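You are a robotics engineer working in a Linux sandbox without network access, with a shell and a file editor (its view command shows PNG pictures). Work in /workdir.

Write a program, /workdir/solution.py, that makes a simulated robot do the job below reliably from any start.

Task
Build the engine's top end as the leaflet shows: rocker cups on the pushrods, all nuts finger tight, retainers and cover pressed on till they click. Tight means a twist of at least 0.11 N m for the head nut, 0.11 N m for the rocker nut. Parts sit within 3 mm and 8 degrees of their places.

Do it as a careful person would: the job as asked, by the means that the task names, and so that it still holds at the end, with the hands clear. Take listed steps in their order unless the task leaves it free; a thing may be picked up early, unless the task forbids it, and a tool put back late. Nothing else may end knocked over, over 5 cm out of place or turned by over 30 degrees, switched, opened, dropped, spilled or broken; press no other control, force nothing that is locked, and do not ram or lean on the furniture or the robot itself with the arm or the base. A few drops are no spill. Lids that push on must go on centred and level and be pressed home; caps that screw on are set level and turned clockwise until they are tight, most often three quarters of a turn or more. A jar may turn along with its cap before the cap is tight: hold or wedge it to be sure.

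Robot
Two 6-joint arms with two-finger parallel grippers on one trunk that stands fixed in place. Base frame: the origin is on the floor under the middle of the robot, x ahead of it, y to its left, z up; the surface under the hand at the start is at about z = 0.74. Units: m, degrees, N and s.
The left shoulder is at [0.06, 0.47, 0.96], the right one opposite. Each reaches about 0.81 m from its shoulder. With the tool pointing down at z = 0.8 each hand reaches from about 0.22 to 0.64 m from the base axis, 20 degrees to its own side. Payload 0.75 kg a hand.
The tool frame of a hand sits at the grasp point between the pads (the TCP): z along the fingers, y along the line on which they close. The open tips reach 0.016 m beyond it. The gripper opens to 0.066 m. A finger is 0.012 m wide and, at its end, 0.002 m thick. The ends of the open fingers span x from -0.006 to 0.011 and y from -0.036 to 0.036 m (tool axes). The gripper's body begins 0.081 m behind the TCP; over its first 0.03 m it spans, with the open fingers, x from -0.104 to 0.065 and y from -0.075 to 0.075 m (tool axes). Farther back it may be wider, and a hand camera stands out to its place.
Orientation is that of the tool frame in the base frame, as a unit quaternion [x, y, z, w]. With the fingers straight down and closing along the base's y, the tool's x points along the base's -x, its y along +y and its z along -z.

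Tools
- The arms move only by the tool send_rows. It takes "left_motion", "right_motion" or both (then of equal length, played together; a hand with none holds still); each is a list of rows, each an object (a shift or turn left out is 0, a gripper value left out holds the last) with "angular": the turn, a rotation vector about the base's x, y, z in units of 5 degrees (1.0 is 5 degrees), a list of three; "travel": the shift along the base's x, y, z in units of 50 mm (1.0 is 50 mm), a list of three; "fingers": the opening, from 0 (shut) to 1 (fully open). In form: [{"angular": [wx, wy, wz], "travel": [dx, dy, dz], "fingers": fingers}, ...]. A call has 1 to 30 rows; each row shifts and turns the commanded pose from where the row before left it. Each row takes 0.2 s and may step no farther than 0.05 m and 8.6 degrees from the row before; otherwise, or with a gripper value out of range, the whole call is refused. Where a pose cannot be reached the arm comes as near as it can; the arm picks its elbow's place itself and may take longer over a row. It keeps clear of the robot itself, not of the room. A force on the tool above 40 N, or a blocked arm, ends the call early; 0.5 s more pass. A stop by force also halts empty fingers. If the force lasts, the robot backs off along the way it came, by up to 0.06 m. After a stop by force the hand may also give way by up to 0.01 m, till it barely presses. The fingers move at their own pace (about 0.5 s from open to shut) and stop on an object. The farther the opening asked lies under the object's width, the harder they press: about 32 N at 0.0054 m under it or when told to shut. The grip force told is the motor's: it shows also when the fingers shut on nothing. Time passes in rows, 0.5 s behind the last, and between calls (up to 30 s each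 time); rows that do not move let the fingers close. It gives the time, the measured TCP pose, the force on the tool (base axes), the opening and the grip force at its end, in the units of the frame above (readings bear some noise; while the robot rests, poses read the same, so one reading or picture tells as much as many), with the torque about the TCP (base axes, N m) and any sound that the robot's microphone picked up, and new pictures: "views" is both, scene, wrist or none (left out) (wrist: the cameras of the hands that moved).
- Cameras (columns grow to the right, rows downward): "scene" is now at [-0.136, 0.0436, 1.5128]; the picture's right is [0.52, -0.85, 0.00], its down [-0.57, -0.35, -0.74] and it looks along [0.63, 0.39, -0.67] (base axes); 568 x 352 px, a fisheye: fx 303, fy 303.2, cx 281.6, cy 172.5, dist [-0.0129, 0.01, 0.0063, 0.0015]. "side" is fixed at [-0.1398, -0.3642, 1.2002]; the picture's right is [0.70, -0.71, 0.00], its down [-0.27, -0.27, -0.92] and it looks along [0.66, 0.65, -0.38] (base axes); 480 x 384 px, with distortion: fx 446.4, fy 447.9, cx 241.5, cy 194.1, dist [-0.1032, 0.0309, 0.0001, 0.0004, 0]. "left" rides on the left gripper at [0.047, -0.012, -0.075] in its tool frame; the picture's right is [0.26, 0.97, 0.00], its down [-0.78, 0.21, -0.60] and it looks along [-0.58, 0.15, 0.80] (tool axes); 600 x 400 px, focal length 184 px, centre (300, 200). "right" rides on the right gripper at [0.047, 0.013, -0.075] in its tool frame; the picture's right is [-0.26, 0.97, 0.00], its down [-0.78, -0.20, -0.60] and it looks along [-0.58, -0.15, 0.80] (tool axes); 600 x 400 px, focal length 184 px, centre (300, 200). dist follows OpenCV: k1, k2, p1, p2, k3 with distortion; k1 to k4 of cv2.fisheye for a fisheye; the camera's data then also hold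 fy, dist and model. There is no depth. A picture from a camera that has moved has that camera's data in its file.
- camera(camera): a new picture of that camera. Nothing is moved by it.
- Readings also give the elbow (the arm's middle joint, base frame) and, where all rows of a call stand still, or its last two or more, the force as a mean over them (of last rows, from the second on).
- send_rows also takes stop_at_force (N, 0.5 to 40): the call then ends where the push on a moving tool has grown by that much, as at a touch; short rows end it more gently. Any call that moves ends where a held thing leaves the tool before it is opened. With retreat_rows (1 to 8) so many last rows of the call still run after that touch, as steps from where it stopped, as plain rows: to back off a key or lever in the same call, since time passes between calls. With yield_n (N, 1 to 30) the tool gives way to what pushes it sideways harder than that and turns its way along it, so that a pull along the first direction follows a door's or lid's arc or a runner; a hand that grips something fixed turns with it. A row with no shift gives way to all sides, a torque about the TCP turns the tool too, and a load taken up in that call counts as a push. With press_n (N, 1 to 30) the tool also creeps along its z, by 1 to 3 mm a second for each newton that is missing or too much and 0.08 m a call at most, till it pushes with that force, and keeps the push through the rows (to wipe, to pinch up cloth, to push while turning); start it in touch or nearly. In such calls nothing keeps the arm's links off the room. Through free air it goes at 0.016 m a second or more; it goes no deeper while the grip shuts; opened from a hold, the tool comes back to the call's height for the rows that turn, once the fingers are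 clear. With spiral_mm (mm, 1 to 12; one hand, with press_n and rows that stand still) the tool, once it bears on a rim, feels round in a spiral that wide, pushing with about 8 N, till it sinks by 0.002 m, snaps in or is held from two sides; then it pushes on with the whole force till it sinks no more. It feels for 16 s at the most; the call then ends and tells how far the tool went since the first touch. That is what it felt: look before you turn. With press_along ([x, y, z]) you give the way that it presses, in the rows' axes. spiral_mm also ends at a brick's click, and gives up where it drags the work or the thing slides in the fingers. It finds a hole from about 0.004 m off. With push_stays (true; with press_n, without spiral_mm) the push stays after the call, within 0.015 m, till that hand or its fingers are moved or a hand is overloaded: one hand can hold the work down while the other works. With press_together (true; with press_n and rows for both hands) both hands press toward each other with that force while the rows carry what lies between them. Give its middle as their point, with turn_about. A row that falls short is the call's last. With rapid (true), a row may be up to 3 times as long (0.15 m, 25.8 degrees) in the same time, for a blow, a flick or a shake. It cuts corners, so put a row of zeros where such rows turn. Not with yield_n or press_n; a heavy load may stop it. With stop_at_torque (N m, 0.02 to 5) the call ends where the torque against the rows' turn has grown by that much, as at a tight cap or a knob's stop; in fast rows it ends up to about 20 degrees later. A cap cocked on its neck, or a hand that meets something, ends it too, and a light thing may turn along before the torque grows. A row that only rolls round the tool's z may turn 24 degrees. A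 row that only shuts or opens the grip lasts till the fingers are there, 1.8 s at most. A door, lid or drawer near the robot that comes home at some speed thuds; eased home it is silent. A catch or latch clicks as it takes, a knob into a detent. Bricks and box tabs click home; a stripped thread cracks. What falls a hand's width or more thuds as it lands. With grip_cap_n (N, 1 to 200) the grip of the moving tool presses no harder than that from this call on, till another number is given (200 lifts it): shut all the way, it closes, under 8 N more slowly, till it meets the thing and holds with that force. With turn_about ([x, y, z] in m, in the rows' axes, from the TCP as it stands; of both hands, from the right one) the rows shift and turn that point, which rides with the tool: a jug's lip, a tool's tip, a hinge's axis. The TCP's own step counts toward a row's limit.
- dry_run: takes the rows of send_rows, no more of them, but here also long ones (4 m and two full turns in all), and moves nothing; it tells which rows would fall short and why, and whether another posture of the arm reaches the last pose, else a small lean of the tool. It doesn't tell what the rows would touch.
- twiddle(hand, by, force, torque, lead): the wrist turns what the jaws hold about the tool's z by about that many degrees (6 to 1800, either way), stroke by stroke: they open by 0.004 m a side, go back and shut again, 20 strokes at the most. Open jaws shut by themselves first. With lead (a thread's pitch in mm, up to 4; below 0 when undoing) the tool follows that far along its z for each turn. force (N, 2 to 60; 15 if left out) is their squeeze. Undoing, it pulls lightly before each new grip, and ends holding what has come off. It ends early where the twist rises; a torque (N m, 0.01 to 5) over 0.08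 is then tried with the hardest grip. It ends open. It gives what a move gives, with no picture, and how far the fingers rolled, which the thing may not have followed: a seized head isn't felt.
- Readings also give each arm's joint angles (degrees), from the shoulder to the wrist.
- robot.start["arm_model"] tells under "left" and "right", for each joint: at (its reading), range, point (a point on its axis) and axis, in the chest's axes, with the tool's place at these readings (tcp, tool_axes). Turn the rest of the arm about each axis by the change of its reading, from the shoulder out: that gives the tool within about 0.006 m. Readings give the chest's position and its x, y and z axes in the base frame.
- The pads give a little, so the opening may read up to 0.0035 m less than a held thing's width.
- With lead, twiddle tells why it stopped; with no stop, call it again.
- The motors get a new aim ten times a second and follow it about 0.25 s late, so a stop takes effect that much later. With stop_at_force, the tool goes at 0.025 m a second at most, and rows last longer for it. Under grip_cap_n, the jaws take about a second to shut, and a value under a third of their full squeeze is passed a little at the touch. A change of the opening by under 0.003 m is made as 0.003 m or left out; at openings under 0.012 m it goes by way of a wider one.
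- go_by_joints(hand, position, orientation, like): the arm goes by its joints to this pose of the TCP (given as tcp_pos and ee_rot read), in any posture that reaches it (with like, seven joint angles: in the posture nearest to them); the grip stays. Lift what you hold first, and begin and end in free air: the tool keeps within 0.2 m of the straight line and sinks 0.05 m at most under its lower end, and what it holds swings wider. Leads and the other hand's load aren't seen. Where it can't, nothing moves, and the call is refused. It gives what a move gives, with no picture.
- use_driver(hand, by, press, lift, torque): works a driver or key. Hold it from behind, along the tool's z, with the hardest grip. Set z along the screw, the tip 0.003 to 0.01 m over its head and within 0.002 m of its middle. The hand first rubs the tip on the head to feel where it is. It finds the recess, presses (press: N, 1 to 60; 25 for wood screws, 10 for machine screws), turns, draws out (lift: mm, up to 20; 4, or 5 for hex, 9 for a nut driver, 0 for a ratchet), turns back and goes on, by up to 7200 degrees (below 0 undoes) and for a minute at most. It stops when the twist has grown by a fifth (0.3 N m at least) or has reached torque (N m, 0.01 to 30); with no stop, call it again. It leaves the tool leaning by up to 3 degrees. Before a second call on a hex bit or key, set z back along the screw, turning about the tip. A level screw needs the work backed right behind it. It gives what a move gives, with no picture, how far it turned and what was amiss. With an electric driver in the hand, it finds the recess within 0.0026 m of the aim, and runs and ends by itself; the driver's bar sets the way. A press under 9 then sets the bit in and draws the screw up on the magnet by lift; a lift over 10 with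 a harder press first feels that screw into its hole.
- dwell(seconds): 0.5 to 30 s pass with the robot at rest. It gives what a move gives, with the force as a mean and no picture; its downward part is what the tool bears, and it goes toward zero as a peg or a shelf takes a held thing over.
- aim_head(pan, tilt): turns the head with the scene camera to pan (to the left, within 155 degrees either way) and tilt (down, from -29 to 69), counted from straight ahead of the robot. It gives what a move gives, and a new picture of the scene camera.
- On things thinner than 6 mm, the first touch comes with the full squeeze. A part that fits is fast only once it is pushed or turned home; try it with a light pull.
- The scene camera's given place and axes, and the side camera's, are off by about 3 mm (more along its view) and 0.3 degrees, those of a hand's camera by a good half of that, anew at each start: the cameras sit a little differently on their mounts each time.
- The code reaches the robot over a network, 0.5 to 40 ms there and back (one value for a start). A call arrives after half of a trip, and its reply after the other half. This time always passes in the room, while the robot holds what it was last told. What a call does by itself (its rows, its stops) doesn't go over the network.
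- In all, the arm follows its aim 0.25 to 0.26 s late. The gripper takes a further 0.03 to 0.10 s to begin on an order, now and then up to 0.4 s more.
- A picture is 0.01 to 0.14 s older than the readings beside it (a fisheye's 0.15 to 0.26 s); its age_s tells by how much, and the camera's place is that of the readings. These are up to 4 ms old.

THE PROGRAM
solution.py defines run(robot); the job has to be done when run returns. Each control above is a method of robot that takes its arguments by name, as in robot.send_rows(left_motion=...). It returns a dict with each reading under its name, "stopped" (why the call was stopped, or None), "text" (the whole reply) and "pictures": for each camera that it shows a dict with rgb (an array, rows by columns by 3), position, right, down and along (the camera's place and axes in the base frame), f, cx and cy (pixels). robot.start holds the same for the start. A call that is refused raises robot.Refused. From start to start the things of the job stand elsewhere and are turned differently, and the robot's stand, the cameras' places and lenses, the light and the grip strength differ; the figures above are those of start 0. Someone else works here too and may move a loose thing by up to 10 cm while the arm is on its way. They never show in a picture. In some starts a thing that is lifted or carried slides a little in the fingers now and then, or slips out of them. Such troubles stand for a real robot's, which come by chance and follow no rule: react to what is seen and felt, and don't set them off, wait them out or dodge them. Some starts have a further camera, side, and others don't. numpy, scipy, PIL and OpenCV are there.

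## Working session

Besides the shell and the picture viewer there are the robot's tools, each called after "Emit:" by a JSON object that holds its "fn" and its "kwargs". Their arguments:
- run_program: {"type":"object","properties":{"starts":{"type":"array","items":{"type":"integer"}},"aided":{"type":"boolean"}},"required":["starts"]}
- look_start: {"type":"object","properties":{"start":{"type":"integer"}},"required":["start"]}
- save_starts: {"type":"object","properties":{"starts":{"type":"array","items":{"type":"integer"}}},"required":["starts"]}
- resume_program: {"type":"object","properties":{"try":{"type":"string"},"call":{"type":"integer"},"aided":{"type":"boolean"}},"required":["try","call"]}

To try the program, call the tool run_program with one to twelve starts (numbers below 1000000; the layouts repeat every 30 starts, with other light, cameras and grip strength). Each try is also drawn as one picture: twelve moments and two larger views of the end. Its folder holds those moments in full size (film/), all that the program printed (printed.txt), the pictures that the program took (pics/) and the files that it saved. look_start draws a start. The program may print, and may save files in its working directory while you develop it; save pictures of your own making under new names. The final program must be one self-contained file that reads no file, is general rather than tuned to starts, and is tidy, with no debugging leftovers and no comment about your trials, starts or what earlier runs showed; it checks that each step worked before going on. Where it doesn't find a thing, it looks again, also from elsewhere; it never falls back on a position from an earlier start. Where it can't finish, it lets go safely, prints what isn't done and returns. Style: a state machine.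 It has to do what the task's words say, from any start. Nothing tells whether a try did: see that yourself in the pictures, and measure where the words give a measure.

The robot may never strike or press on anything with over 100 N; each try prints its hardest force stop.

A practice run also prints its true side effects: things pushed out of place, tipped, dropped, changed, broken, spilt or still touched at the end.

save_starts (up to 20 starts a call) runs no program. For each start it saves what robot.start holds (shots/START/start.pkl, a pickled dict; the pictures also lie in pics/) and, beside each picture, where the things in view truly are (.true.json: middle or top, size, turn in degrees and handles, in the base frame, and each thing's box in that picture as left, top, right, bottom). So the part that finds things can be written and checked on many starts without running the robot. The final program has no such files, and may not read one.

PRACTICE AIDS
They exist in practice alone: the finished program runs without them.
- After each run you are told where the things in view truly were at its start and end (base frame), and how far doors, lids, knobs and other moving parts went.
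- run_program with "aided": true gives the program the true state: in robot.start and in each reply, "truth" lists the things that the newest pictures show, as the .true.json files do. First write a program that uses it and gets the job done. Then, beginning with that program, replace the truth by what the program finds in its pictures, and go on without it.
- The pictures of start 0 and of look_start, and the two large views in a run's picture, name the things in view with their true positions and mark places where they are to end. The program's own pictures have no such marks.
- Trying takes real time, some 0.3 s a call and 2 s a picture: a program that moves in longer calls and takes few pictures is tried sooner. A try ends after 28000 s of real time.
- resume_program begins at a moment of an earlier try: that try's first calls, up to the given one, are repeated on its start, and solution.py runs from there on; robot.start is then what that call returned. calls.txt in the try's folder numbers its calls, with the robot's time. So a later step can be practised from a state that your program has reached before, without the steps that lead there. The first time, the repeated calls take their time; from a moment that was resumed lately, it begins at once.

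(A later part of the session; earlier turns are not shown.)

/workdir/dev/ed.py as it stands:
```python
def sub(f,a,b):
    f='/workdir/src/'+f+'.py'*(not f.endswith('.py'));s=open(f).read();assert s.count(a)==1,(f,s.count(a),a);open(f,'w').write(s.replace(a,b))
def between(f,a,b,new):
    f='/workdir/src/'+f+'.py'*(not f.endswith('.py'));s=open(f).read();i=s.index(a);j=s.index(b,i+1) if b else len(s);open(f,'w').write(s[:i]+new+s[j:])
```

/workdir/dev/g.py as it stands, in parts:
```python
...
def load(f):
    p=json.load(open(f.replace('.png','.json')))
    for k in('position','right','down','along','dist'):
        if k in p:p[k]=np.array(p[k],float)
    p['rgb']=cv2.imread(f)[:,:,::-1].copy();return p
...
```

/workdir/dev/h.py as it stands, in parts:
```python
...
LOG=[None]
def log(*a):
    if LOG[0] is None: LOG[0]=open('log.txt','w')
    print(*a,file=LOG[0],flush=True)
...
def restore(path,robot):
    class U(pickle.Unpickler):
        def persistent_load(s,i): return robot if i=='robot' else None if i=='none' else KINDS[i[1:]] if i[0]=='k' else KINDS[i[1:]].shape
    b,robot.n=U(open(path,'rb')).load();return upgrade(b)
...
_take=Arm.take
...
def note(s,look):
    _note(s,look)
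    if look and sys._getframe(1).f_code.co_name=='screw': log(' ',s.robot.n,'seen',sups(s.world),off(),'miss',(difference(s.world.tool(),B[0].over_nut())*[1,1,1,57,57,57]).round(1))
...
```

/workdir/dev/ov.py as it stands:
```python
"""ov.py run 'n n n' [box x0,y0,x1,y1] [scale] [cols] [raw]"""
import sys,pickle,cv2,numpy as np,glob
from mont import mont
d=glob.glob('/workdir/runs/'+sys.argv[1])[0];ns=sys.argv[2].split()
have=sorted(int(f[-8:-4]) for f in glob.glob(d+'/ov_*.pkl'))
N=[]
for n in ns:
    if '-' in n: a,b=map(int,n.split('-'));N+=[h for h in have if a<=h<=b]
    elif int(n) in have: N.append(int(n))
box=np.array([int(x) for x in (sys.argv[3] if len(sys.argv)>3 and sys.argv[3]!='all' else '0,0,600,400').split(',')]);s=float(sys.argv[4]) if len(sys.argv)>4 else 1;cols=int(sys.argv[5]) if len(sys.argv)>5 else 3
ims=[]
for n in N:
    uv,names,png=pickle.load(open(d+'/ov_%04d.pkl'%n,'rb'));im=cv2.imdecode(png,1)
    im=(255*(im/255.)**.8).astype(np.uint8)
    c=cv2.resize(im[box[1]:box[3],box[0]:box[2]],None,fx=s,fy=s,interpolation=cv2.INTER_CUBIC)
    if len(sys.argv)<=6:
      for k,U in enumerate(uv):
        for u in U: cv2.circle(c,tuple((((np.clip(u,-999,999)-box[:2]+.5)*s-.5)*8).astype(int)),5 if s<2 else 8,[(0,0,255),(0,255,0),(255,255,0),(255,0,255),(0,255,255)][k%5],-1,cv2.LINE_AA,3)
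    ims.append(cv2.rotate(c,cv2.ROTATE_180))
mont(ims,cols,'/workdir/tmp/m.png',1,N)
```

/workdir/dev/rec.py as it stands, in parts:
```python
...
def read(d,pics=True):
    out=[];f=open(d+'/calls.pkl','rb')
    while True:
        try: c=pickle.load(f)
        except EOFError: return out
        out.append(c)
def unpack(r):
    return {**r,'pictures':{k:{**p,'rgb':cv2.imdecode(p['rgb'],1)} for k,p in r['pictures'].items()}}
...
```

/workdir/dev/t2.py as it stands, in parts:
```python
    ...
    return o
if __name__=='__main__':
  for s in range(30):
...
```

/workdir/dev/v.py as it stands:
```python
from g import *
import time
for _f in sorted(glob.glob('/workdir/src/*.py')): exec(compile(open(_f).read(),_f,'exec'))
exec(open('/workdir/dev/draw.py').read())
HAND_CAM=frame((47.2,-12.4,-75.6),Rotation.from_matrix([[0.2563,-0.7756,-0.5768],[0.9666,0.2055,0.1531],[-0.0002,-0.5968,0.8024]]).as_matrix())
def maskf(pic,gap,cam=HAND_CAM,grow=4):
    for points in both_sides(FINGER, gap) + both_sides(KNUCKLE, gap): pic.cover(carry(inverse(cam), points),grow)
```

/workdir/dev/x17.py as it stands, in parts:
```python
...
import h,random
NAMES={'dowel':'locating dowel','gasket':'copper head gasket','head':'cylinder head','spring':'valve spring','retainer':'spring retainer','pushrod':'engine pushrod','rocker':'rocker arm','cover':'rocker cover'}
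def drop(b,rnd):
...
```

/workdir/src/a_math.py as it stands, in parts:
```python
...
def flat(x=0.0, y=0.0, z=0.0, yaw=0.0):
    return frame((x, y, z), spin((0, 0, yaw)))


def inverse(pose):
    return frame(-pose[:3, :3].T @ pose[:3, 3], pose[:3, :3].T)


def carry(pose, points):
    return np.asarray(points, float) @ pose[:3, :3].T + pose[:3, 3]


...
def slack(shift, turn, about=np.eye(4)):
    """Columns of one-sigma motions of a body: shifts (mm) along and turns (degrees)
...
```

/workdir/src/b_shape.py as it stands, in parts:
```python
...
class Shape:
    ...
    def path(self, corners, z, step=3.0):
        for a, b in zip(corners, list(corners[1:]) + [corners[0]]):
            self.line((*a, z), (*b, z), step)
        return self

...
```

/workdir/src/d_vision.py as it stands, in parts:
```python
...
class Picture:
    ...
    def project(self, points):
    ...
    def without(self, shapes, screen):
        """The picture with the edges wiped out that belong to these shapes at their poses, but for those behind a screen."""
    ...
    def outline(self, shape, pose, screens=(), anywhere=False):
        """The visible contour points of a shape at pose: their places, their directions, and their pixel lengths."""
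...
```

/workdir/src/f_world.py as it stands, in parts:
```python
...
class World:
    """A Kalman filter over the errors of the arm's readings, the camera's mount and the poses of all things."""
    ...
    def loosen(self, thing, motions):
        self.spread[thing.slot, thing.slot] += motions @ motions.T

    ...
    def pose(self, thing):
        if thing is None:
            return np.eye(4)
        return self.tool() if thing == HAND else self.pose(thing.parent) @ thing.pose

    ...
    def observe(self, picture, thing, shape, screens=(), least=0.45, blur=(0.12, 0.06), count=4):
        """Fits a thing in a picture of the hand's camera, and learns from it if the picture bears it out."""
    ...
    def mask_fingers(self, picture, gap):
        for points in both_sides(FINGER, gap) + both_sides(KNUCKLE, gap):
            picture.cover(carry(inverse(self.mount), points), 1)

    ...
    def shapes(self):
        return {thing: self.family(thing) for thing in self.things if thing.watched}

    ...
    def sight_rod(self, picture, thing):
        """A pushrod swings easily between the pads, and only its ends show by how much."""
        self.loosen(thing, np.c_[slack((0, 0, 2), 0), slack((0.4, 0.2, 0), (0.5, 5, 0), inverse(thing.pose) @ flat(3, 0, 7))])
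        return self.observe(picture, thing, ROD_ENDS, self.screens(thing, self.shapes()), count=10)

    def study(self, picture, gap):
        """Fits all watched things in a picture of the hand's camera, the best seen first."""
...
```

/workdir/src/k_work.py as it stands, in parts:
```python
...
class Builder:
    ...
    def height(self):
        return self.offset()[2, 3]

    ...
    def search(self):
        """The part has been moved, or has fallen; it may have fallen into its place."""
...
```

View /workdir/tmp/m.png

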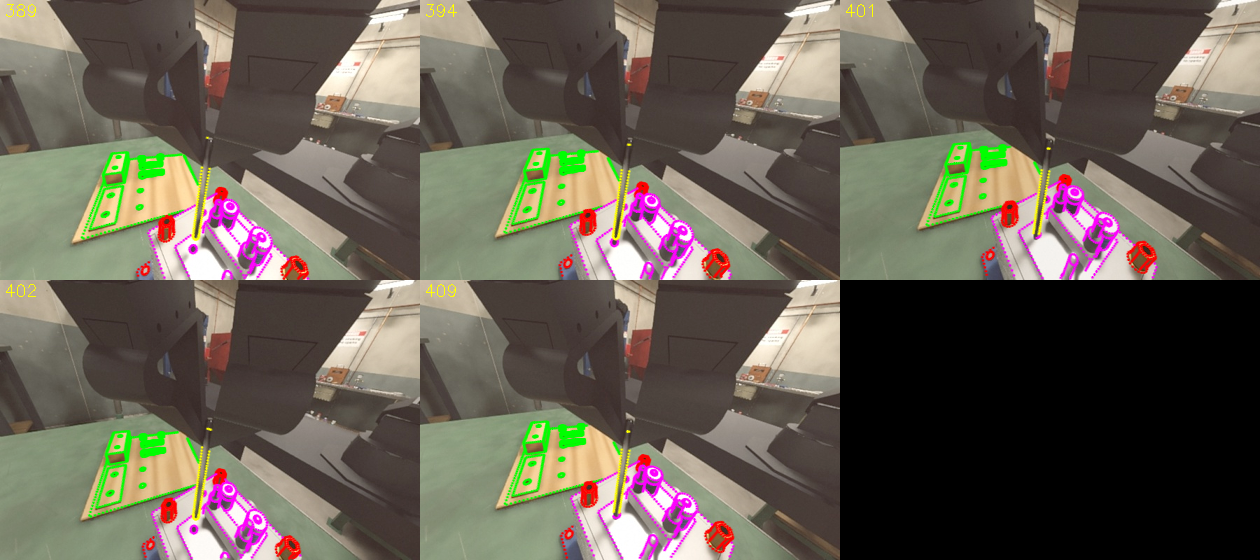

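```bash
cd /workdir/dev; python3 ov.py 046_start76 "387-387 389-389 390-390 393-393 396-396 402-402 409-409" 260,180,320,375 3 7 | tail -3; cp ../tmp/m.png ../tmp/m1.png; python3 ov.py 046_start76 "387-387 389-389 390-390 393-393 396-396 402-402 409-409" 260,180,320,375 3 7 raw; python3 -c "
import cv2,numpy as np
a=cv2.imread('/workdir/tmp/m1.png');b=cv2.imread('/workdir/tmp/m.png');cv2.imwrite('/workdir/tmp/m.png',np.vstack([a,b]))"; grep -n "ROD_ENDS\|PUSHROD *=" -A3 ../src/c_parts.py | head -30; cat ../src/d_vision.py
```

```text
174:PUSHROD = Kind("pushrod", rod_shape((3, 107)), 110, width=6, low=85, pinch=(3.0, 7.0), spare=14.0, rise=50.0, ups=(SIDE,), even=True, topple=45)
175-ROCKER = Kind("rocker", rocker_shape(), 15, 360, width=14.9, closings=(0, 180), low=2.5, pinch=(3.0, 12.0), spare=11.0,
176-              ups=(UP, (1, 0, 0), (-1, 0, 0), (0, 0.06, -1)), topple=36)
177-ROCKER_NUT = Kind("rocker nut", nut_shape(7.95, 3.55, 14), 14, 60, width=13.8, closings=range(30, 360, 60), low=3, pinch=(0.0, 10.0),
--
179:ROD_ENDS = rod_shape((3, 21), (98, 107))
180-
181-TRAY_PLACES = {
182-    DOWEL: [(-87, 180), (-37, 180)],

# ------------------------------------------------------------------ seeing


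# Log ratios against the table: red to green, brightness, blue to green; and how much they scatter.
TINTS = {
    "table": ((0.0, -0.1, 0.0), (0.06, 0.35, 0.05)),
    "copper": ((0.5, 0.0, -0.25), (0.12, 0.3, 0.09)),
    "metal": ((0.11, 0.1, 0.14), (0.07, 0.3, 0.05)),
    "wood": ((0.24, 0.38, -0.13), (0.08, 0.25, 0.07)),
    "red": ((1.0, -0.6, 0.06), (0.25, 0.4, 0.12)),
    "blue": ((-0.12, -0.25, 0.44), (0.13, 0.35, 0.12)),
    "paper": ((0.07, 0.65, 0.16), (0.07, 0.13, 0.06)),
    "dark": ((0.2, -0.9, 0.16), (0.1, 0.3, 0.07)),
}


def sample(image, where):
    """Values of an image at an array of (column, row) places."""
    grid = np.ascontiguousarray(where, np.float32).reshape(len(where), -1, 2)
    values = cv2.remap(image, grid, None, cv2.INTER_LINEAR, borderMode=cv2.BORDER_CONSTANT)
    return values.reshape(where.shape[:-1] + image.shape[2:])


class Fit:
    """Where a shape was found: its pose in the camera's frame, and how well it fits."""

    def __init__(self, pose, offset, spread, support, length):
        self.pose = pose
        self.offset = offset      # from the guess, in sigmas
        self.spread = spread      # covariance of the offset
        self.support = support    # share of the visible outline that the picture bears out
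        self.length = length      # of the visible outline, in pixels
        self.evidence = (support - 0.25) * length


class Picture:
    def __init__(self, data):
        self.rgb = np.asarray(data["rgb"])
        self.focal = np.array([data["f"], data.get("fy", data["f"])], float)
        self.centre = np.array([data["cx"], data["cy"]], float) - 0.5
        self.fisheye = np.array(data["dist"], float) if data.get("model") == "fisheye" else None
        axes = Rotation.from_matrix(np.array([data["right"], data["down"], data["along"]]).T).as_matrix()
        self.pose = frame(np.array(data["position"]) * 1000, axes)
        self.free = np.zeros(self.rgb.shape[:2], np.uint8)
        self.free[2:-2, 2:-2] = 1
        self.colour = cv2.GaussianBlur(self.rgb.astype(np.float32), (0, 0), 0.6)
        self.du = cv2.Scharr(self.colour, cv2.CV_32F, 1, 0, scale=1 / 32)
        self.dv = cv2.Scharr(self.colour, cv2.CV_32F, 0, 1, scale=1 / 32)
        uu, vv, uv = (self.du ** 2).sum(2), (self.dv ** 2).sum(2), (self.du * self.dv).sum(2)
        self.faint = max(3.0, 2.5 * float(np.sqrt(np.percentile(uu + vv, 40))))
        self.grain = np.dstack([uu - vv, 2 * uv]) / (uu + vv + 4 * self.faint ** 2)[..., None]

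    def project(self, points):
        z = np.maximum(points[..., 2:], 1.0)
        xy = points[..., :2] / z
        if self.fisheye is not None:
            r = np.maximum(norm(xy, axis=-1, keepdims=True), 1e-9)
            t = np.arctan(r)
            xy = xy / r * t * np.polyval(np.r_[self.fisheye[::-1], 1], t * t)
        return xy * self.focal + self.centre

    def is_free(self, pixels):
        return sample(self.free, np.round(pixels)[:, None])[:, 0] > 0

    def cover(self, points, margin=2):
        """Takes the convex body round these points out of the picture's use."""
        corners = np.round(np.clip(self.project(points), -4000, 4000)).astype(np.int32)
        hull = cv2.convexHull(corners)
        cv2.fillConvexPoly(self.free, hull, 0)
        cv2.polylines(self.free, [hull], True, 0, 2 * margin)

    def without(self, shapes, screen):
        """The picture with the edges wiped out that belong to these shapes at their poses, but for those behind a screen."""
        keep, other = np.ones(self.free.shape, np.uint8), copy.copy(self)
        for shape, pose in shapes:
            points, directions, _ = self.outline(shape, pose, [screen] + [pair for pair in shapes if pair[0] is not shape])
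            ends = [np.round(8 * self.project(carry(pose, points + way * directions))) for way in (-1.2, 1.2)]
            cv2.polylines(keep, np.stack(ends, 1).astype(np.int32), False, 0, 2, shift=3)
        other.du, other.dv, other.grain = (layer * keep[..., None] for layer in (self.du, self.dv, self.grain))
        return other

    def outline(self, shape, pose, screens=(), anywhere=False):
        """The visible contour points of a shape at pose: their places, their directions, and their pixel lengths."""
        eye = inverse(pose)[:3, 3]
        points, directions, lengths = shape.contour(eye)
        seen = carry(pose, points)
        pixels = self.project(seen)
        keep = np.flatnonzero((seen[:, 2] > 15) & (lengths > 0) & (self.is_free(pixels) | anywhere))
        if len(keep):
            keep = keep[~shape.hides(eye, points[keep])]
        for screen, place in screens:
            back = inverse(place)
            keep = keep[~screen.hides(back[:3, 3], carry(back, seen[keep]), 0.8)]
        ahead = self.project(carry(pose, points[keep] + directions[keep] * 0.1))
        return points[keep], directions[keep], norm(ahead - pixels[keep], axis=1) * 10 * lengths[keep]

    def linearise(self, pose, points, directions, motions):
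        """Pixels, normals there, and how the pixels move with each of the motions."""
        pixels = self.project(carry(pose, points))
        along = self.project(carry(pose, points + directions * 0.1)) - pixels
        normals = along[:, ::-1] * (1, -1) / (norm(along, axis=1, keepdims=True) + 1e-9)
        flow = [(self.project(carry(pose, points + 1e-3 * (m[:3] + np.cross(m[3:], points)))) - pixels) * 1e3 for m in motions.T]
        return pixels, normals, np.stack(flow, 2)

    def nearest_edges(self, pixels, normals, reach):
        """For each pixel: how far along its normal the likeliest edge lies, and how clear that is (0 to 1)."""
        steps = np.arange(-reach - 0.5, reach + 0.6, 0.5)
        where = pixels[:, None] + steps[:, None] * normals[:, None]
        du, dv = sample(self.du, where), sample(self.dv, where)
        nu, nv = normals[:, 0, None, None], normals[:, 1, None, None]
        across, along = norm(du * nu + dv * nv, axis=2), norm(du * nv - dv * nu, axis=2)
        before, here, after = across[:, :-2], across[:, 1:-1], across[:, 2:]
        clear = np.maximum(here ** 2 - 3 * along[:, 1:-1] ** 2, 0) / (here ** 2 + 2 * self.faint ** 2)
        clear *= (here >= before) & (here > after)
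        place = steps[1:-1] + np.clip(0.25 * (after - before) / (2 * here - before - after + 1e-6), -0.25, 0.25)
        best = (clear * here ** 0.3 * np.exp(-(place / reach) ** 2)).argmax(1)
        rows = np.arange(len(pixels))
        return place[rows, best], clear[rows, best]

    def refine(self, shape, guess, motions, offset, screens=(), reaches=(3.0, 2.5, 2.0, 1.5)):
        """Draws the shape on to the edges near it."""
        for i, reach in enumerate(reaches):
            pose = moved(guess, motions @ offset)
            if i % 2 == 0:
                points, directions, lengths = self.outline(shape, pose, screens)
                if len(points) < 6:
                    return Fit(pose, offset, np.eye(len(offset)), 0.0, 0.0)
                share = np.minimum(lengths, 4.0)
            pixels, normals, flow = self.linearise(pose, points, directions, motions)
            slope = np.einsum("ni,nik->nk", normals, flow)
            gap, clear = self.nearest_edges(pixels, normals, reach)
            step = np.zeros(len(offset))
            for width in (0.7 * reach, 0.45 * reach, 0.35 * reach):
                weight = share * clear / (1 + ((gap - slope @ step) / width) ** 2) ** 2
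                sureness = (slope.T * weight) @ slope + np.eye(len(offset))
                step = np.linalg.solve(sureness, slope.T @ (weight * gap) - offset)
            offset = offset + step
        support = share @ (np.minimum(1.5 * clear, 1) * np.exp(-(gap - slope @ step) ** 2)) / share.sum()
        return Fit(moved(guess, motions @ offset), offset, np.linalg.inv(sureness), support, share.sum())

    def candidates(self, shape, guess, motions, screens, count):
        """Offsets, within three sigma of the guess, at which the shape's outline runs with the picture's edges."""
        points, directions, lengths = self.outline(shape, guess, screens)
        if len(points) < 6:
            return []
        pick = np.linspace(0, len(points) - 1, min(len(points), 260)).astype(int)
        share = np.minimum(lengths[pick], 4.0)
        share /= share.sum()
        pixels, normals, flow = self.linearise(guess, points[pick], directions[pick], motions)
        doubled = np.c_[normals[:, 0] ** 2 - normals[:, 1] ** 2, 2 * normals[:, 0] * normals[:, 1]] * share[:, None]
        slope = np.einsum("ni,nik->nk", normals, flow)
        sizes, ways = np.linalg.eigh((slope.T * share) @ slope)
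        sizes, ways = np.sqrt(np.maximum(sizes[::-1], 1e-9)), ways[:, ::-1]
        grain = cv2.GaussianBlur(self.grain * self.free[..., None], (0, 0), 0.8)
        beam = np.zeros((1, len(sizes)))
        for i in np.flatnonzero(sizes > 0.4):
            n = min(int(3 * sizes[i] / 1.2), 24)
            steps = np.linspace(-3, 3, 2 * n + 1) if n else np.zeros(1)
            beam = (beam[:, None] + steps[:, None] * ways[:, i]).reshape(-1, len(sizes))
            beam = beam[norm(beam, axis=1) < 3.8]
            if i:
                where = pixels + np.einsum("nik,bk->bni", flow, beam, optimize=True)
                score = (sample(grain, where) * doubled).sum((1, 2)) - 0.003 * (beam ** 2).sum(1)
                beam = beam[np.argsort(-score)[:150]]
        chosen = []
        for offset in beam:
            if len(chosen) < count and all(norm((offset - c) @ ways * sizes) > 2.2 for c in chosen):
                chosen.append(offset)
        return chosen

    def fit(self, shape, guess, motions, screens=(), count=4):
        """The best pose of a shape near a guess; motions are the one-sigma ways in which the guess may be wrong."""
        offsets = [np.zeros(motions.shape[1])] + self.candidates(shape, guess, motions, screens, count)
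        fits = [self.refine(shape, guess, motions, offset, screens) for offset in offsets]
        length = max(f.length for f in fits)
        best = max(fits, key=lambda f: f.evidence - 0.004 * length * f.offset @ f.offset)
        return self.refine(shape, guess, motions, best.offset, screens, (2.0, 1.5))

    def balanced(self, table):
        """The colours as in TINTS; table lists points that lie mostly on the table."""
        level = np.log(self.colour + 12)
        tint = level - level[..., 1:2] * (1, 0, 1)
        pixels = self.project(table)
        free = self.is_free(pixels) if len(pixels) else []
        seen = sample(tint, pixels[free][:, None])[:, 0] if np.sum(free) > 20 else tint[::9, ::9].reshape(-1, 3)
        green = seen[:, 0] + seen[:, 2]
        return tint - np.median(seen[(green < np.percentile(green, 60)) & (seen[:, 0] < np.percentile(seen[:, 0], 50))], axis=0)

    def tints(self, table):
        """For each colour in TINTS, how likely each pixel is to show it."""
        tint = self.balanced(table)
        odds = {name: np.exp(-0.5 * (((tint - middle) / width) ** 2).sum(2)) for name, (middle, width) in TINTS.items()}
        total = sum(odds.values()) + 0.02
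        return {name: (value / total).astype(np.float32) for name, value in odds.items()}

    def stain(self, kind, table):
        """How much each pixel has the colour of a kind of thing: steel is bluer than both wood and table, brass yellower."""
        if kind.tints:
            return self.tints(table)[kind.tints[0][0]] * self.free
        blue = self.balanced(table) @ (0.385, 0, 0.923)
        return np.clip(-blue / 0.15 - 0.7 if kind is HEAD_NUT else blue / 0.08 - 0.4, 0, 1).astype(np.float32) * self.free

    def stands_out(self, stain, points):
        """By how much more a stain fills the convex body round these points than a band round that."""
        mask = np.zeros_like(self.free)
        cv2.fillConvexPoly(mask, cv2.convexHull(np.round(np.clip(self.project(points), -4000, 4000)).astype(np.int32)), 1)
        band = cv2.dilate(mask, np.ones((9, 9), np.uint8)) - cv2.dilate(mask, np.ones((3, 3), np.uint8))
        inside, outside = ((stain * area).sum() / ((self.free * area).sum() + 1) for area in (mask, band))
        return inside - outside

    def sweep(self, shape, camera, guesses, span, step):
        """For each guess, the pose near it at which the shape's outline runs best with the picture's edges; the best first."""
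        shifts = np.mgrid[-span:span + 0.1:step, -span:span + 0.1:step, 0:1].reshape(3, -1).T
        grain = cv2.GaussianBlur(self.grain * self.free[..., None], (0, 0), 0.8)
        back, found = inverse(camera), []
        for pose in guesses:
            points, directions, lengths = self.outline(shape, back @ pose, anywhere=True)
            if len(points) < 6:
                continue
            pick = np.linspace(0, len(points) - 1, min(len(points), 200)).astype(int)
            _, normals, _ = self.linearise(back @ pose, points[pick], directions[pick], np.eye(6)[:, :1])
            share = np.minimum(lengths[pick], 4.0)
            doubled = np.c_[normals[:, 0] ** 2 - normals[:, 1] ** 2, 2 * normals[:, 0] * normals[:, 1]] * share[:, None]
            where = self.project(carry(back @ pose, points[pick]) + (shifts @ back[:3, :3].T)[:, None])
            score = (sample(grain, where) * doubled).sum((1, 2)) / share.sum()
            found.append((score.max(), frame(pose[:3, 3] + shifts[score.argmax()], pose[:3, :3])))
        return sorted(found, key=lambda f: -f[0])
```

View /workdir/tmp/m.png

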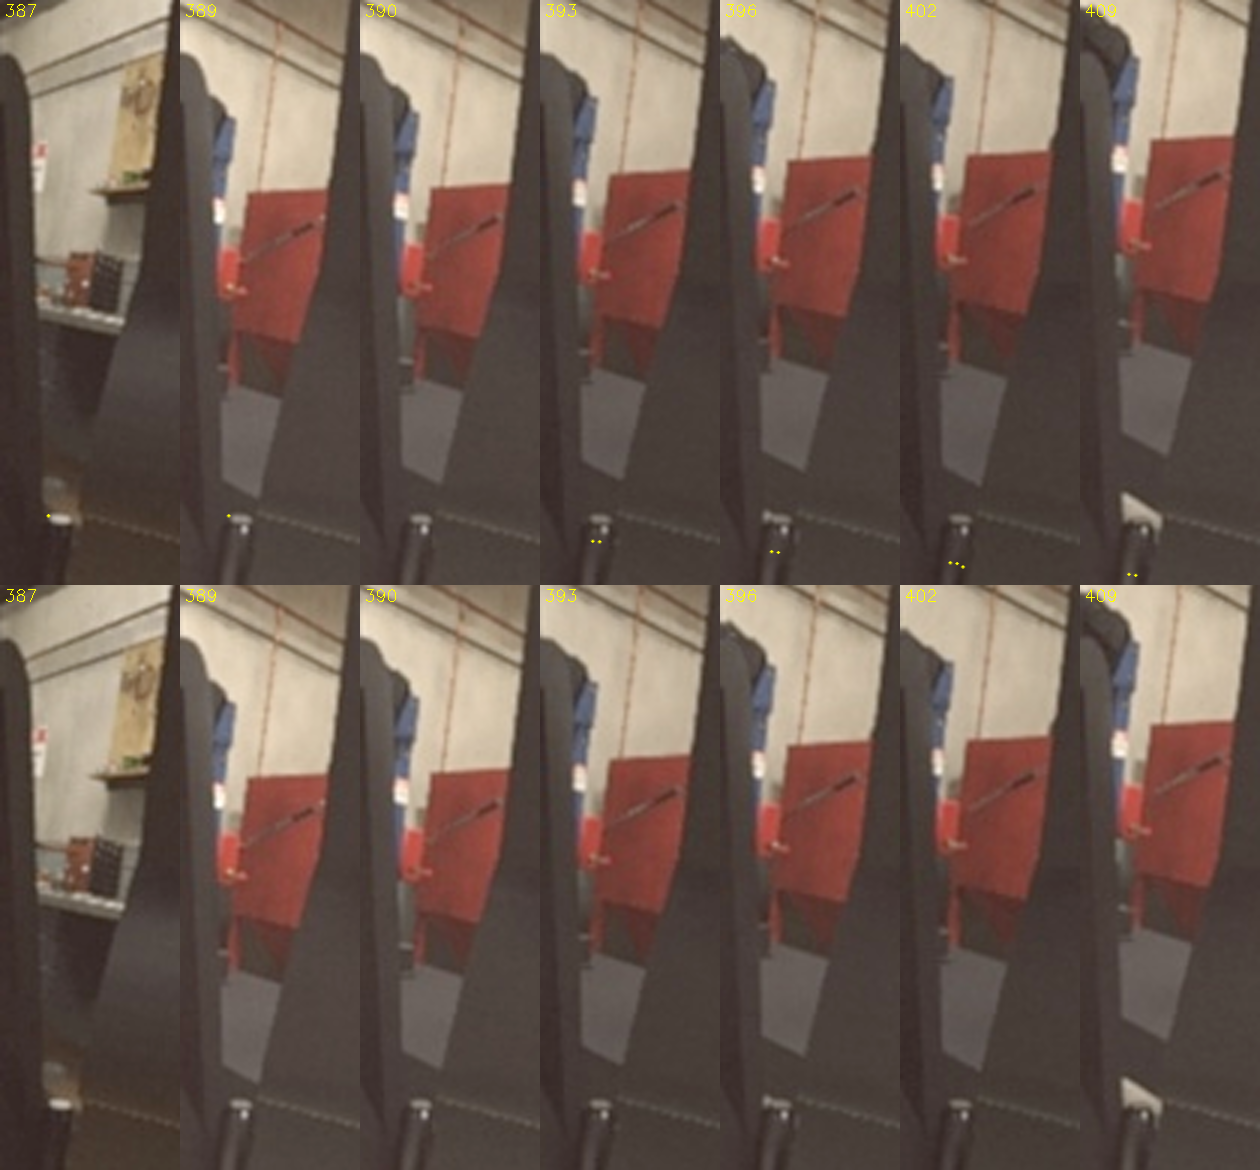

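```bash
cd /workdir; cat > dev/rodstat.py <<'EOF'
import glob,re,sys
for f in sorted(sum([glob.glob('/workdir/runs/%s/log.txt'%p) for p in sys.argv[1:]],[])):
    seq=[];st=None;out=[]
    for l in open(f):
        m=re.match(r'== \d+ (\w+) (.*?) left',l)
        if m:
            st=m.group(1) if m.group(2)=='pushrod' else None
            if st in('release','recover','regrip') and seq:
                a=seq[0];c=[s for s in seq if s[3]=='carry'] or [a];i=[s for s in seq if s[3]=='insert'] or [a];e=i[-1]
                out.append('n%d z%.0f: c%+.1f,%+.1f i%+.1f,%+.1f e%+.1f,%+.1f%s'%(len(i),a[2],c[-1][0]-a[0],c[-1][2]-a[2],i[0][0]-a[0],i[0][2]-a[2],e[0]-a[0],e[2]-a[2],' S%d'%slips if slips else ''));seq=[]
            if st=='lift': seq=[];slips=0
            continue
        if st and 'SLIP' in l and st in('lift','carry','insert'): slips+=1
        m=re.search(r'held \[(.*?)\]',l)
        if st and m: seq.append([float(v) for v in m.group(1).split()]+[st])
    if out: print(f.split('/')[-2],' | '.join(out))
EOF
python3 dev/rodstat.py '046*' '037*' '038*' '039*' '040*' | cut -c1-200
```

```text
037_start60 n18 z87: c+0.0,+0.0 i-5.6,+2.8 e-5.6,+5.4 | n12 z84: c+0.0,+0.2 i+0.1,+2.8 e+0.2,+5.2
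037_start61 n13 z91: c-0.2,-0.3 i-0.2,-0.9 e+0.0,-0.2 | n15 z79: c+0.1,+0.1 i+0.1,+0.6 e+0.0,+1.2
037_start62 n14 z98: c+0.0,+0.0 i-3.7,+1.2 e-4.0,+2.1 S1 | n19 z96: c-0.3,+0.0 i+0.1,-4.5 e+0.1,-4.4 | n30 z92: c+0.1,+0.5 i+5.1,-9.3 e+8.8,-10.5 S1 | n1 z81: c+0.0,+0.0 i+0.0,+0.0 e+0.0,+0.0 S1 | n1 
037_start63 n14 z92: c+0.1,-0.2 i+0.1,-0.6 e+0.1,+0.1 | n14 z80: c+0.0,+0.2 i+0.0,+1.3 e-0.2,+1.6
037_start64 n12 z98: c-0.2,+0.0 i-0.5,+0.5 e-0.7,+1.7 | n23 z94: c+0.4,-0.1 i+0.5,+0.0 e+0.4,+3.4
037_start65 n12 z98: c+0.0,+0.3 i-3.8,+1.4 e-3.9,+1.8 | n15 z96: c+0.1,+0.2 i+0.3,+0.4 e+0.2,+0.5
037_start66 n12 z92: c-0.2,+0.2 i-0.2,+0.3 e-0.1,+0.9 | n20 z87: c-0.9,+0.4 i-1.1,+1.7 e-11.8,+8.4 S1
037_start67 n13 z98: c+0.3,+0.1 i+0.4,+0.2 e+0.3,+0.1 | n14 z91: c-0.1,+0.2 i-0.2,+0.3 e-0.1,+0.9
046_start70 n13 z88: c+0.0,+0.1 i-1.8,+1.2 e-1.6,+1.6 | n15 z73: c+0.2,+0.2 i+1.0,+4.6 e+0.8,+4.6 S1
046_start71 n36 z88: c+0.0,+0.4 i+0.0,+0.6 e+2.5,+0.0 | n14 z80: c+0.0,+0.0 i+0.1,+1.4 e+0.0,+1.7
046_start72 n18 z100: c-0.2,+0.0 i+0.1,-2.5 e-0.1,-2.5 | n24 z96: c+0.5,-0.1 i+9.7,-5.7 e+1.3,+0.5
046_start73 n26 z100: c+0.0,+0.0 i-0.5,-0.1 e-0.3,+1.4 S2 | n13 z99: c+0.0,+0.1 i+0.0,+0.2 e-0.2,+0.7
046_start74 n14 z99: c+0.3,+0.0 i+8.1,-1.7 e+0.3,+3.0 S1 | n13 z90: c-0.1,+0.1 i-2.0,+1.5 e-1.9,+4.8
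046_start75 n15 z91: c+0.0,+0.1 i-6.1,+2.6 e-6.1,+2.9 | n20 z83: c+0.0,+0.1 i+0.0,+0.1 e+0.5,+0.7 S1
046_start76 n14 z91: c+0.0,+0.2 i-5.5,+2.4 e-5.3,+3.0 | n52 z88: c-0.4,+0.3 i-0.6,+2.8 e+34.7,-2.8 S8 | n1 z33: c+0.0,+0.0 i+0.0,+0.0 e+0.0,+0.0 | n8 z54: c+0.0,+0.3 i+0.1,+3.9 e+0.2,+5.2
046_start77 n15 z100: c+0.0,+0.1 i-4.0,+1.8 e-4.0,+1.5 S1 | n18 z93: c-0.1,+0.0 i-5.0,+1.4 e-5.0,+2.1
```

```bash
cd /workdir; cat dev/rec.py dev/t19.py; ls runs/046_start76 | sed 's/[0-9]\+/N/g' | sort | uniq -c; grep -n "def rod_shape" -A10 src/c_parts.py; grep -n "def slack" -A8 src/a_math.py; grep -n "PUSHROD_HOLES" src/c_parts.py; grep -n "^HEAD\b\|^STUD\b\|HEAD =\|STUD =" src/*.py; du -sh runs; df -h . | tail -1
```

```text
"""Development only: records calls, so that a try can be gone through again offline."""
import pickle,os,time,traceback,glob,json,cv2,numpy as np
class Rec:
    def __init__(s,robot):
        s._r=robot;s.start=robot.start;s.Refused=robot.Refused;s.n=0;s._f=open('calls.pkl','wb');s._put('start',{},robot.start)
    def _put(s,name,kw,r):
        if isinstance(r,dict):
            r=dict(r);r['pictures']={k:{**p,'rgb':cv2.imencode('.png',np.asarray(p['rgb']),[cv2.IMWRITE_PNG_COMPRESSION,1])[1]} for k,p in (r.get('pictures') or {}).items()}
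        pickle.dump((name,kw,r),s._f);s._f.flush()
    def __getattr__(s,name):
        def call(**kw):
            s.n+=1
            try: r=getattr(s._r,name)(**kw)
            except s.Refused as e: s._put(name,kw,str(e));raise
            s._put(name,kw,r);s.last=r;return r
        return call
def read(d,pics=True):
    out=[];f=open(d+'/calls.pkl','rb')
    while True:
        try: c=pickle.load(f)
        except EOFError: return out
        out.append(c)
def unpack(r):
    return {**r,'pictures':{k:{**p,'rgb':cv2.imdecode(p['rgb'],1)} for k,p in r['pictures'].items()}}
class End(BaseException): pass
class Play:
    class Refused(Exception): pass
    def __init__(s,d,upto=10**9): s.c=read(d);s.start=unpack(s.c[0][2]);s.n=0;s.upto=upto
    def __getattr__(s,name):
        def call(**kw):
            s.n+=1
            if s.n>=len(s.c) or s.n>s.upto: raise End
            nm,k,r=s.c[s.n]
            if nm!=name: print('DIVERGED',s.n,nm,name);raise End
            if isinstance(r,str): raise s.Refused(r)
            s.last=unpack(r);return s.last
        return call
from h import *
import h
h.LOG[0]=open('/dev/null','w')
class R: Refused=Exception
for a in sys.argv[1:]:
    d,n=a.split(':');b=restore(sorted(glob.glob('/workdir/runs/%s/ck_%04d*'%(d,int(n))))[0],R());w=b.world;job=b.job
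    b.hand.follow=lambda path,*a,**k:print('   path',len(path),(path[-1]/DEG).round(0)) or True
    try: print(a,b.carry(),job.until,job.yaw/DEG,(w.solve(b.aim(job.until))/DEG).round(0))
    except Trouble as e: print(a,e)
      1 calls.pkl
      1 calls.txt
     76 ck_N_N.N.pkl
      1 film
      1 film.png
      1 log.txt
    423 ov_N.pkl
      1 pics
      1 printed.txt
      1 solution.py
79:def rod_shape(*sections):
80-    shape = Shape().ball(3, 2.9).ball(107, 2.9)
81-    for z0, z1 in sections:
82-        shape.rod(0, 0, 2.9, z0, z1, top=False, step=3)
83-    return shape
84-
85-
86-def tray_shape():
87-    """Its origin lies on the board, in the middle of the row of head nuts."""
88-    shape = Shape().rectangle(-120.6, 126.5, -29.4, 207, 0, 6).solid(-120.6, 126.5, -29.4, 207, -10, 0)
89-    for x in (-87, -37):
91:def slack(shift, turn, about=np.eye(4)):
92-    """Columns of one-sigma motions of a body: shifts (mm) along and turns (degrees)
93-    round the axes of the frame `about`, which is given in the body's own frame."""
94-    axes, origin = about[:3, :3], about[:3, 3]
95-    columns = [np.r_[axes[:, i] * s, 0, 0, 0] for i, s in enumerate(np.broadcast_to(shift, 3)) if s]
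96-    columns += [np.r_[np.cross(origin, axes[:, i]), axes[:, i]] * t * DEG
97-                for i, t in enumerate(np.broadcast_to(turn, 3)) if t]
98-    return np.array(columns).T
99-
9:PUSHROD_HOLES = [(-21.1, 26.3), (21.1, 26.3)]
28:    for x, y in PUSHROD_HOLES:
37:    for holes, radius in ((STUDS, 4.7), (DOWEL_HOLES, 5.4), (PUSHROD_HOLES, 4.95)):
47:    for holes, z, radius in ((STUDS, 0.3, 4.75), (DOWEL_HOLES, 0.3, 5.45), (PUSHROD_HOLES, 5.5, 3.7)):
src/c_parts.py:11:STUD = 41.2
src/c_parts.py:12:HEAD = 30.3
src/c_parts.py:162:CYLINDER_HEAD = Kind("head", head_shape(), 89, 360, 0, [("metal", disc(60, HEAD), 1), ("table", disc(110, 0, 90), 0.5)],
11G	runs
/dev/vda        252G   13G   70G  15% /
```

```bash
cd /workdir; cat > dev/t20.py <<'EOF'
"""offline: error of the held rod's estimated height in the first calls of the feed"""
from h import *
import h
h.LOG[0]=open('/dev/null','w');World.study=h._study
class R: Refused=Exception;start=None
def cases(pats):
    for d in sorted(sum([glob.glob('/workdir/runs/'+p) for p in pats],[])):
        if not os.path.exists(d+'/log.txt'): continue
        ns=[int(m) for m in re.findall(r'== (\d+) insert pushrod',open(d+'/log.txt').read())]
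        if not ns or 'resumed' in open(d+'/log.txt').read(200): continue
        c=read(d)
        for n in ns:
            f=sorted(glob.glob(d+'/ck_%04d*'%n))
            if f: yield d.split('/')[-1],n,f[0],c[n:n+9]
def true_z(r,b):
    p=b.world.pose(b.job.thing);m=carry(p,(0,0,55))
    t=[t['centre'] for t in r.get('truth',[]) if t['name']=='engine pushrod' and norm(np.array(t['centre'])*1000-m)<20]
    return t[0][2]*1000-822 if t else np.nan
def replay(f,c):
    b=restore(f,R());w,hand=b.world,b.hand;th=b.job.thing
    hand.picture=Picture(unpack(c[0][2])['pictures']['left']);w.mask_fingers(hand.picture,b.arm.gap)
    def err(r): return carry(inverse(w.pose(b.block))@w.pose(th),(0,0,55))[2]-true_z(r,b)
    e=[err(c[0][2])];p0=th.pose[:3,3].copy();w.sight_rod(hand.picture,th);e.append(err(c[0][2]));p1=th.pose[:3,3]-p0
    for nm,k,r in c[1:]:
        if isinstance(r,str) or 'left' not in r['pictures'] or b.height()<b.job.gates[0]+1: break
        h._take(b.arm,unpack(r));hand.note(True);e.append(err(r))
    return np.array(e),p1,th.pose[:3,3]-p0
if __name__=='__main__':
    if not os.path.exists('/workdir/tmp/rods.pkl'): pickle.dump(list(cases(['046*','037*'])),open('/workdir/tmp/rods.pkl','wb'))
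    E=[]
    for d,n,f,c in pickle.load(open('/workdir/tmp/rods.pkl','rb')):
        e,p1,p2=replay(f,c);E.append(np.nanmean(e[-3:]))
        if abs(E[-1])>1.5 or len(sys.argv)>1: print(d[4:],n,'before %.1f sight %.1f end %.1f'%(e[0],e[1],E[-1]),p1[::2].round(1),p2[::2].round(1))
    E=np.array(E);print('n',np.isfinite(E).sum(),'mean %.2f rms %.2f'%(np.nanmean(E),np.sqrt(np.nanmean(E**2))))
EOF
cd dev; time python3 t20.py all 2>&1 | grep -v Warn | grep -v "E.append"
```

```text
start60 361 before 1.6 sight 2.3 end 1.8 [-5.6  2.6] [-5.5  3.8]
start60 388 before 1.6 sight 0.6 end -0.9 [0.  1.2] [0.3 4.1]
start61 367 before 0.4 sight 1.0 end 1.1 [-0.  -0.7] [ 0.1 -0.4]
start61 389 before 1.3 sight 1.0 end 0.7 [0.1 0.3] [-0.1  0.9]
start62 404 before 1.6 sight 1.5 end 0.5 [ 8.2 -1.5] [-3.9  1.7]
start62 426 before 2.0 sight 6.4 end 6.2 [ 0.3 -4.7] [ 0.4 -4.7]
start62 450 before 3.7 sight 2.9 end 11.2 [ 8.5 -2.2] [ 5.  -9.6]
start62 489 before 7.3 sight 5.1 end 8.0 [1.4 1.8] [ 4. -3.]
start63 391 before 0.7 sight 1.1 end 0.9 [ 0.1 -0.5] [-0.  -0.2]
start63 413 before 1.4 sight 0.5 end 0.6 [0.1 1.1] [0.1 1.5]
start64 387 before 1.8 sight 1.7 end 1.4 [-0.2  0.2] [-0.3  1. ]
start64 407 before 1.8 sight 1.9 end 0.1 [ 0.1 -0.1] [0.1 1.6]
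start65 379 before 2.1 sight 2.2 end 1.5 [-3.9  1.1] [-3.9  1.1]
start65 400 before 1.3 sight 1.1 end 1.4 [0.1 0.2] [0.3 0.1]
start66 358 before 1.5 sight 1.3 end 1.4 [-0.   0.2] [0.1 0.2]
start66 378 before 2.3 sight 1.3 end 1.2 [-0.1  1.3] [0.  1.4]
start67 360 before 1.7 sight 1.5 end 1.4 [0.1 0.2] [0.1 0.1]
start67 381 before 2.3 sight 2.1 end 2.1 [-0.   0.2] [-0.1  0.3]
start70 397 before 1.7 sight 1.8 end 1.7 [-1.8  1.1] [-1.8  1.1]
start70 421 before 4.4 sight 0.3 end 1.2 [1.  4.7] [0.6 4.3]
start71 389 before 1.6 sight 1.4 end 1.1 [-0.1  0.3] [-0.1  0.3]
start71 434 before 2.1 sight 1.0 end 0.3 [0.1 1.3] [0.  1.6]
start72 367 before 1.4 sight 3.7 end 4.2 [ 0.3 -2.4] [ 0.2 -2.5]
start72 393 before 1.9 sight 4.2 end 3.8 [ 9.3 -5.9] [ 9.1 -5.2]
start73 332 before 1.4 sight 1.4 end 2.1 [-0.2 -0.1] [-0.4  0.1]
start73 367 before 2.1 sight 2.1 end 1.4 [0.2 0. ] [-0.2  0.4]
start74 367 before 1.8 sight 1.1 end -0.5 [ 7.8 -1.7] [0.2 1.6]
start74 390 before 2.0 sight 2.2 end 0.4 [-2.   0.9] [-1.8  3.2]
start75 375 before 1.2 sight 1.7 end 1.6 [-6.1  2.5] [-6.1  2.7]
start75 399 before 1.8 sight 1.8 end 1.4 [-0.  0.] [-0.  0.]
start76 365 before 1.3 sight 1.9 end 1.7 [-5.5  2. ] [-5.4  2.3]
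start76 389 before 1.9 sight 1.0 end -4.8 [-0.2  1.1] [-0.2  8.4]
start76 476 before 1.7 sight 0.6 end -0.9 [-0.  2.] [0.3 4.7]
start77 351 before 0.7 sight 0.7 end 0.5 [ 9.4 -2.7] [-3.9  1.3]
start77 374 before 1.2 sight 1.9 end 1.8 [-5.   1.2] [-4.8  1.9]
n 35 mean 1.63 rms 3.07
real	0m54.608s
user	0m51.095s
sys	0m1.777s
```

```bash
cd /workdir/dev; cat > t21.py <<'EOF'
from t20 import *
want=[tuple(a.split(':')) for a in sys.argv[1:]];tiles=[]
for d,n,f,c in pickle.load(open('/workdir/tmp/rods.pkl','rb')):
    if (d[-2:],str(n)) not in want: continue
    b=restore(f,R());w,hand=b.world,b.hand;th=b.job.thing
    pic=hand.picture=Picture(unpack(c[0][2])['pictures']['left']);w.mask_fingers(pic,b.arm.gap)
    def pts(): p=inverse(w.mount)@th.pose;return pic.project(carry(p,pic.outline(ROD_ENDS,p)[0]))
    a=pts();w.sight_rod(pic,th);z=pts();col=[]
    for pick in (a[a[:,1].argmin()]+(0,8),a[a[:,1].argmax()]):
        x,y=(pick-(20,20)).astype(int);im=cv2.resize(pic.rgb[y:y+40,x:x+40,::-1],None,fx=5,fy=5,interpolation=cv2.INTER_CUBIC);im=np.ascontiguousarray(im)
        for P,cl in((a,(0,255,255)),(z,(0,0,255))):
            for u in P: cv2.circle(im,tuple(((u-(x,y)+0.5)*5).astype(int).tolist()),1,cl,-1)
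        col.append(im)
    t=np.vstack(col);cv2.putText(t,d[-2:]+':%d'%n,(2,14),0,0.5,(0,255,0));tiles.append(t)
cv2.imwrite('/workdir/tmp/m.png',np.hstack(tiles))
EOF
python3 t21.py 62:404 62:426 74:367 77:351 72:393 72:367 75:375
```

```text
(no output)
```

View /workdir/tmp/m.png

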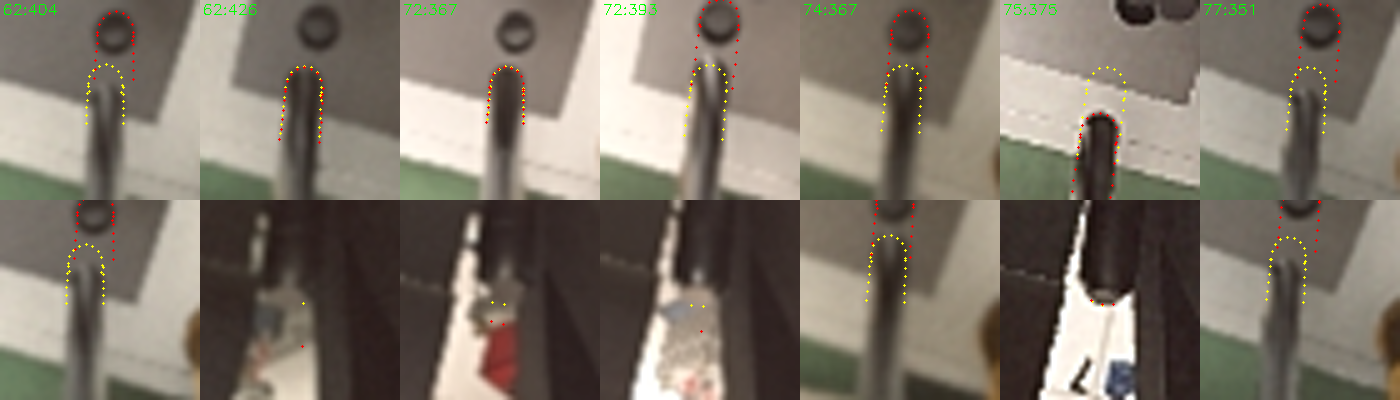

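```bash
cd /workdir; cat > /tmp/e.py <<'EOF'
from ed import *
between('f_world','    def sight_rod(','    def study(','''    def sight_rod(self, picture, thing):
        """A pushrod swings or slides easily between the pads, and only its ends show which, and by how much."""
        guess, screens = inverse(self.mount) @ thing.pose, self.screens(thing, self.shapes())
        picture = picture.without(screens, (thing.shape, guess))
        ways = [slack((0.3, 0.2, 0), (0.4, 3, 0), inverse(thing.pose) @ flat(3, 0, 7)), slack((0.2, 0.2, 2.5), (0.2, 0.2, 0))]
        self.loosen(thing, max(ways, key=lambda way: picture.fit(ROD_ENDS, guess, way, screens, 10).evidence))
        self.observe(picture, thing, ROD_ENDS, screens, count=10)

''')
EOF
cd dev; PYTHONPATH=. python3 /tmp/e.py; python3 t20.py all 2>&1 | grep -v Warn | grep -v "E.append"
```

```text
start60 361 before 1.6 sight 1.8 end 1.9 [-5.5  3.1] [-5.5  3.3]
start60 388 before 1.6 sight 1.8 end 1.7 [-0.2 -0.1] [0.  0.7]
start61 367 before 0.4 sight 0.9 end 1.0 [-0.2 -0.5] [-0.1 -0.3]
start61 389 before 1.3 sight 1.0 end 0.6 [0.1 0.2] [0.  0.8]
start62 404 before 1.6 sight 1.6 end 1.5 [0. 0.] [-3.4  0.6]
start62 426 before 2.0 sight 1.9 end 1.7 [-0.2  0.1] [-0.1  0.1]
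start62 450 before 3.7 sight 3.6 end -0.7 [ 0.7 -0.2] [3.8 6.4]
start62 489 before 7.3 sight 4.4 end 7.2 [1.4 2.6] [ 4.2 -2.1]
start63 391 before 0.7 sight 0.9 end 0.8 [ 0.1 -0.3] [-0.  -0.1]
start63 413 before 1.4 sight 0.9 end 0.6 [0.2 0.5] [0.3 1.4]
start64 387 before 1.8 sight 2.3 end 2.3 [-0.1 -0.4] [-0.1 -0.2]
start64 407 before 1.8 sight 1.8 end 1.2 [ 0.2 -0.1] [0.2 0.3]
start65 379 before 2.1 sight 2.1 end 1.5 [-3.8  1.1] [-3.8  1.1]
start65 400 before 1.3 sight 1.2 end 1.4 [0.1 0.1] [0.2 0.1]
start66 358 before 1.5 sight 1.4 end 1.4 [-0.   0.1] [0.1 0.1]
start66 378 before 2.3 sight 1.5 end 1.3 [0.1 0.9] [0.1 1.2]
start67 360 before 1.7 sight 1.5 end 1.4 [0.1 0.2] [0.  0.1]
start67 381 before 2.3 sight 2.2 end 2.2 [-0.   0.1] [-0.1  0.2]
start70 397 before 1.7 sight 1.7 end 1.6 [-1.8  1.1] [-1.8  1.1]
start70 421 before 4.4 sight 4.4 end 4.5 [0.  0.1] [-0.6  0.2]
start71 389 before 1.6 sight 1.4 end 1.0 [0.  0.2] [0.  0.3]
start71 434 before 2.1 sight 2.1 end 1.4 [-0.  0.] [-0.1  0.2]
start72 367 before 1.4 sight 1.9 end 2.2 [-0.1 -0.6] [-0.1 -0.5]
start72 393 before 1.9 sight 0.1 end 1.5 [0.9 1.7] [0.9 0.4]
start73 332 before 1.4 sight 1.4 end 2.0 [-0.3 -0. ] [-0.4  0.1]
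start73 367 before 2.1 sight 2.1 end 1.4 [0.1 0. ] [-0.1  0.3]
start74 367 before 1.8 sight 0.2 end 0.1 [0.6 1.5] [0.3 0.8]
start74 390 before 2.0 sight 2.0 end 1.6 [-1.9  1.1] [-1.8  1.5]
start75 375 before 1.2 sight 1.5 end 1.5 [-6.1  2.7] [-6.1  2.7]
start75 399 before 1.8 sight 1.8 end 1.3 [-0.  0.] [-0.  0.]
start76 365 before 1.3 sight 1.4 end 1.5 [-5.5  2.5] [-5.4  2.4]
start76 389 before 1.9 sight 1.8 end 0.9 [-0.2  0.2] [-0.3  1.5]
start76 476 before 1.7 sight 1.7 end 1.2 [-0.1  0.2] [0.2 0.9]
start77 351 before 0.7 sight 0.7 end 0.7 [-3.3  0.8] [-3.9  0.9]
start77 374 before 1.2 sight 1.3 end 1.5 [-5.   1.9] [-4.9  2. ]
n 35 mean 1.57 rms 2.00
```

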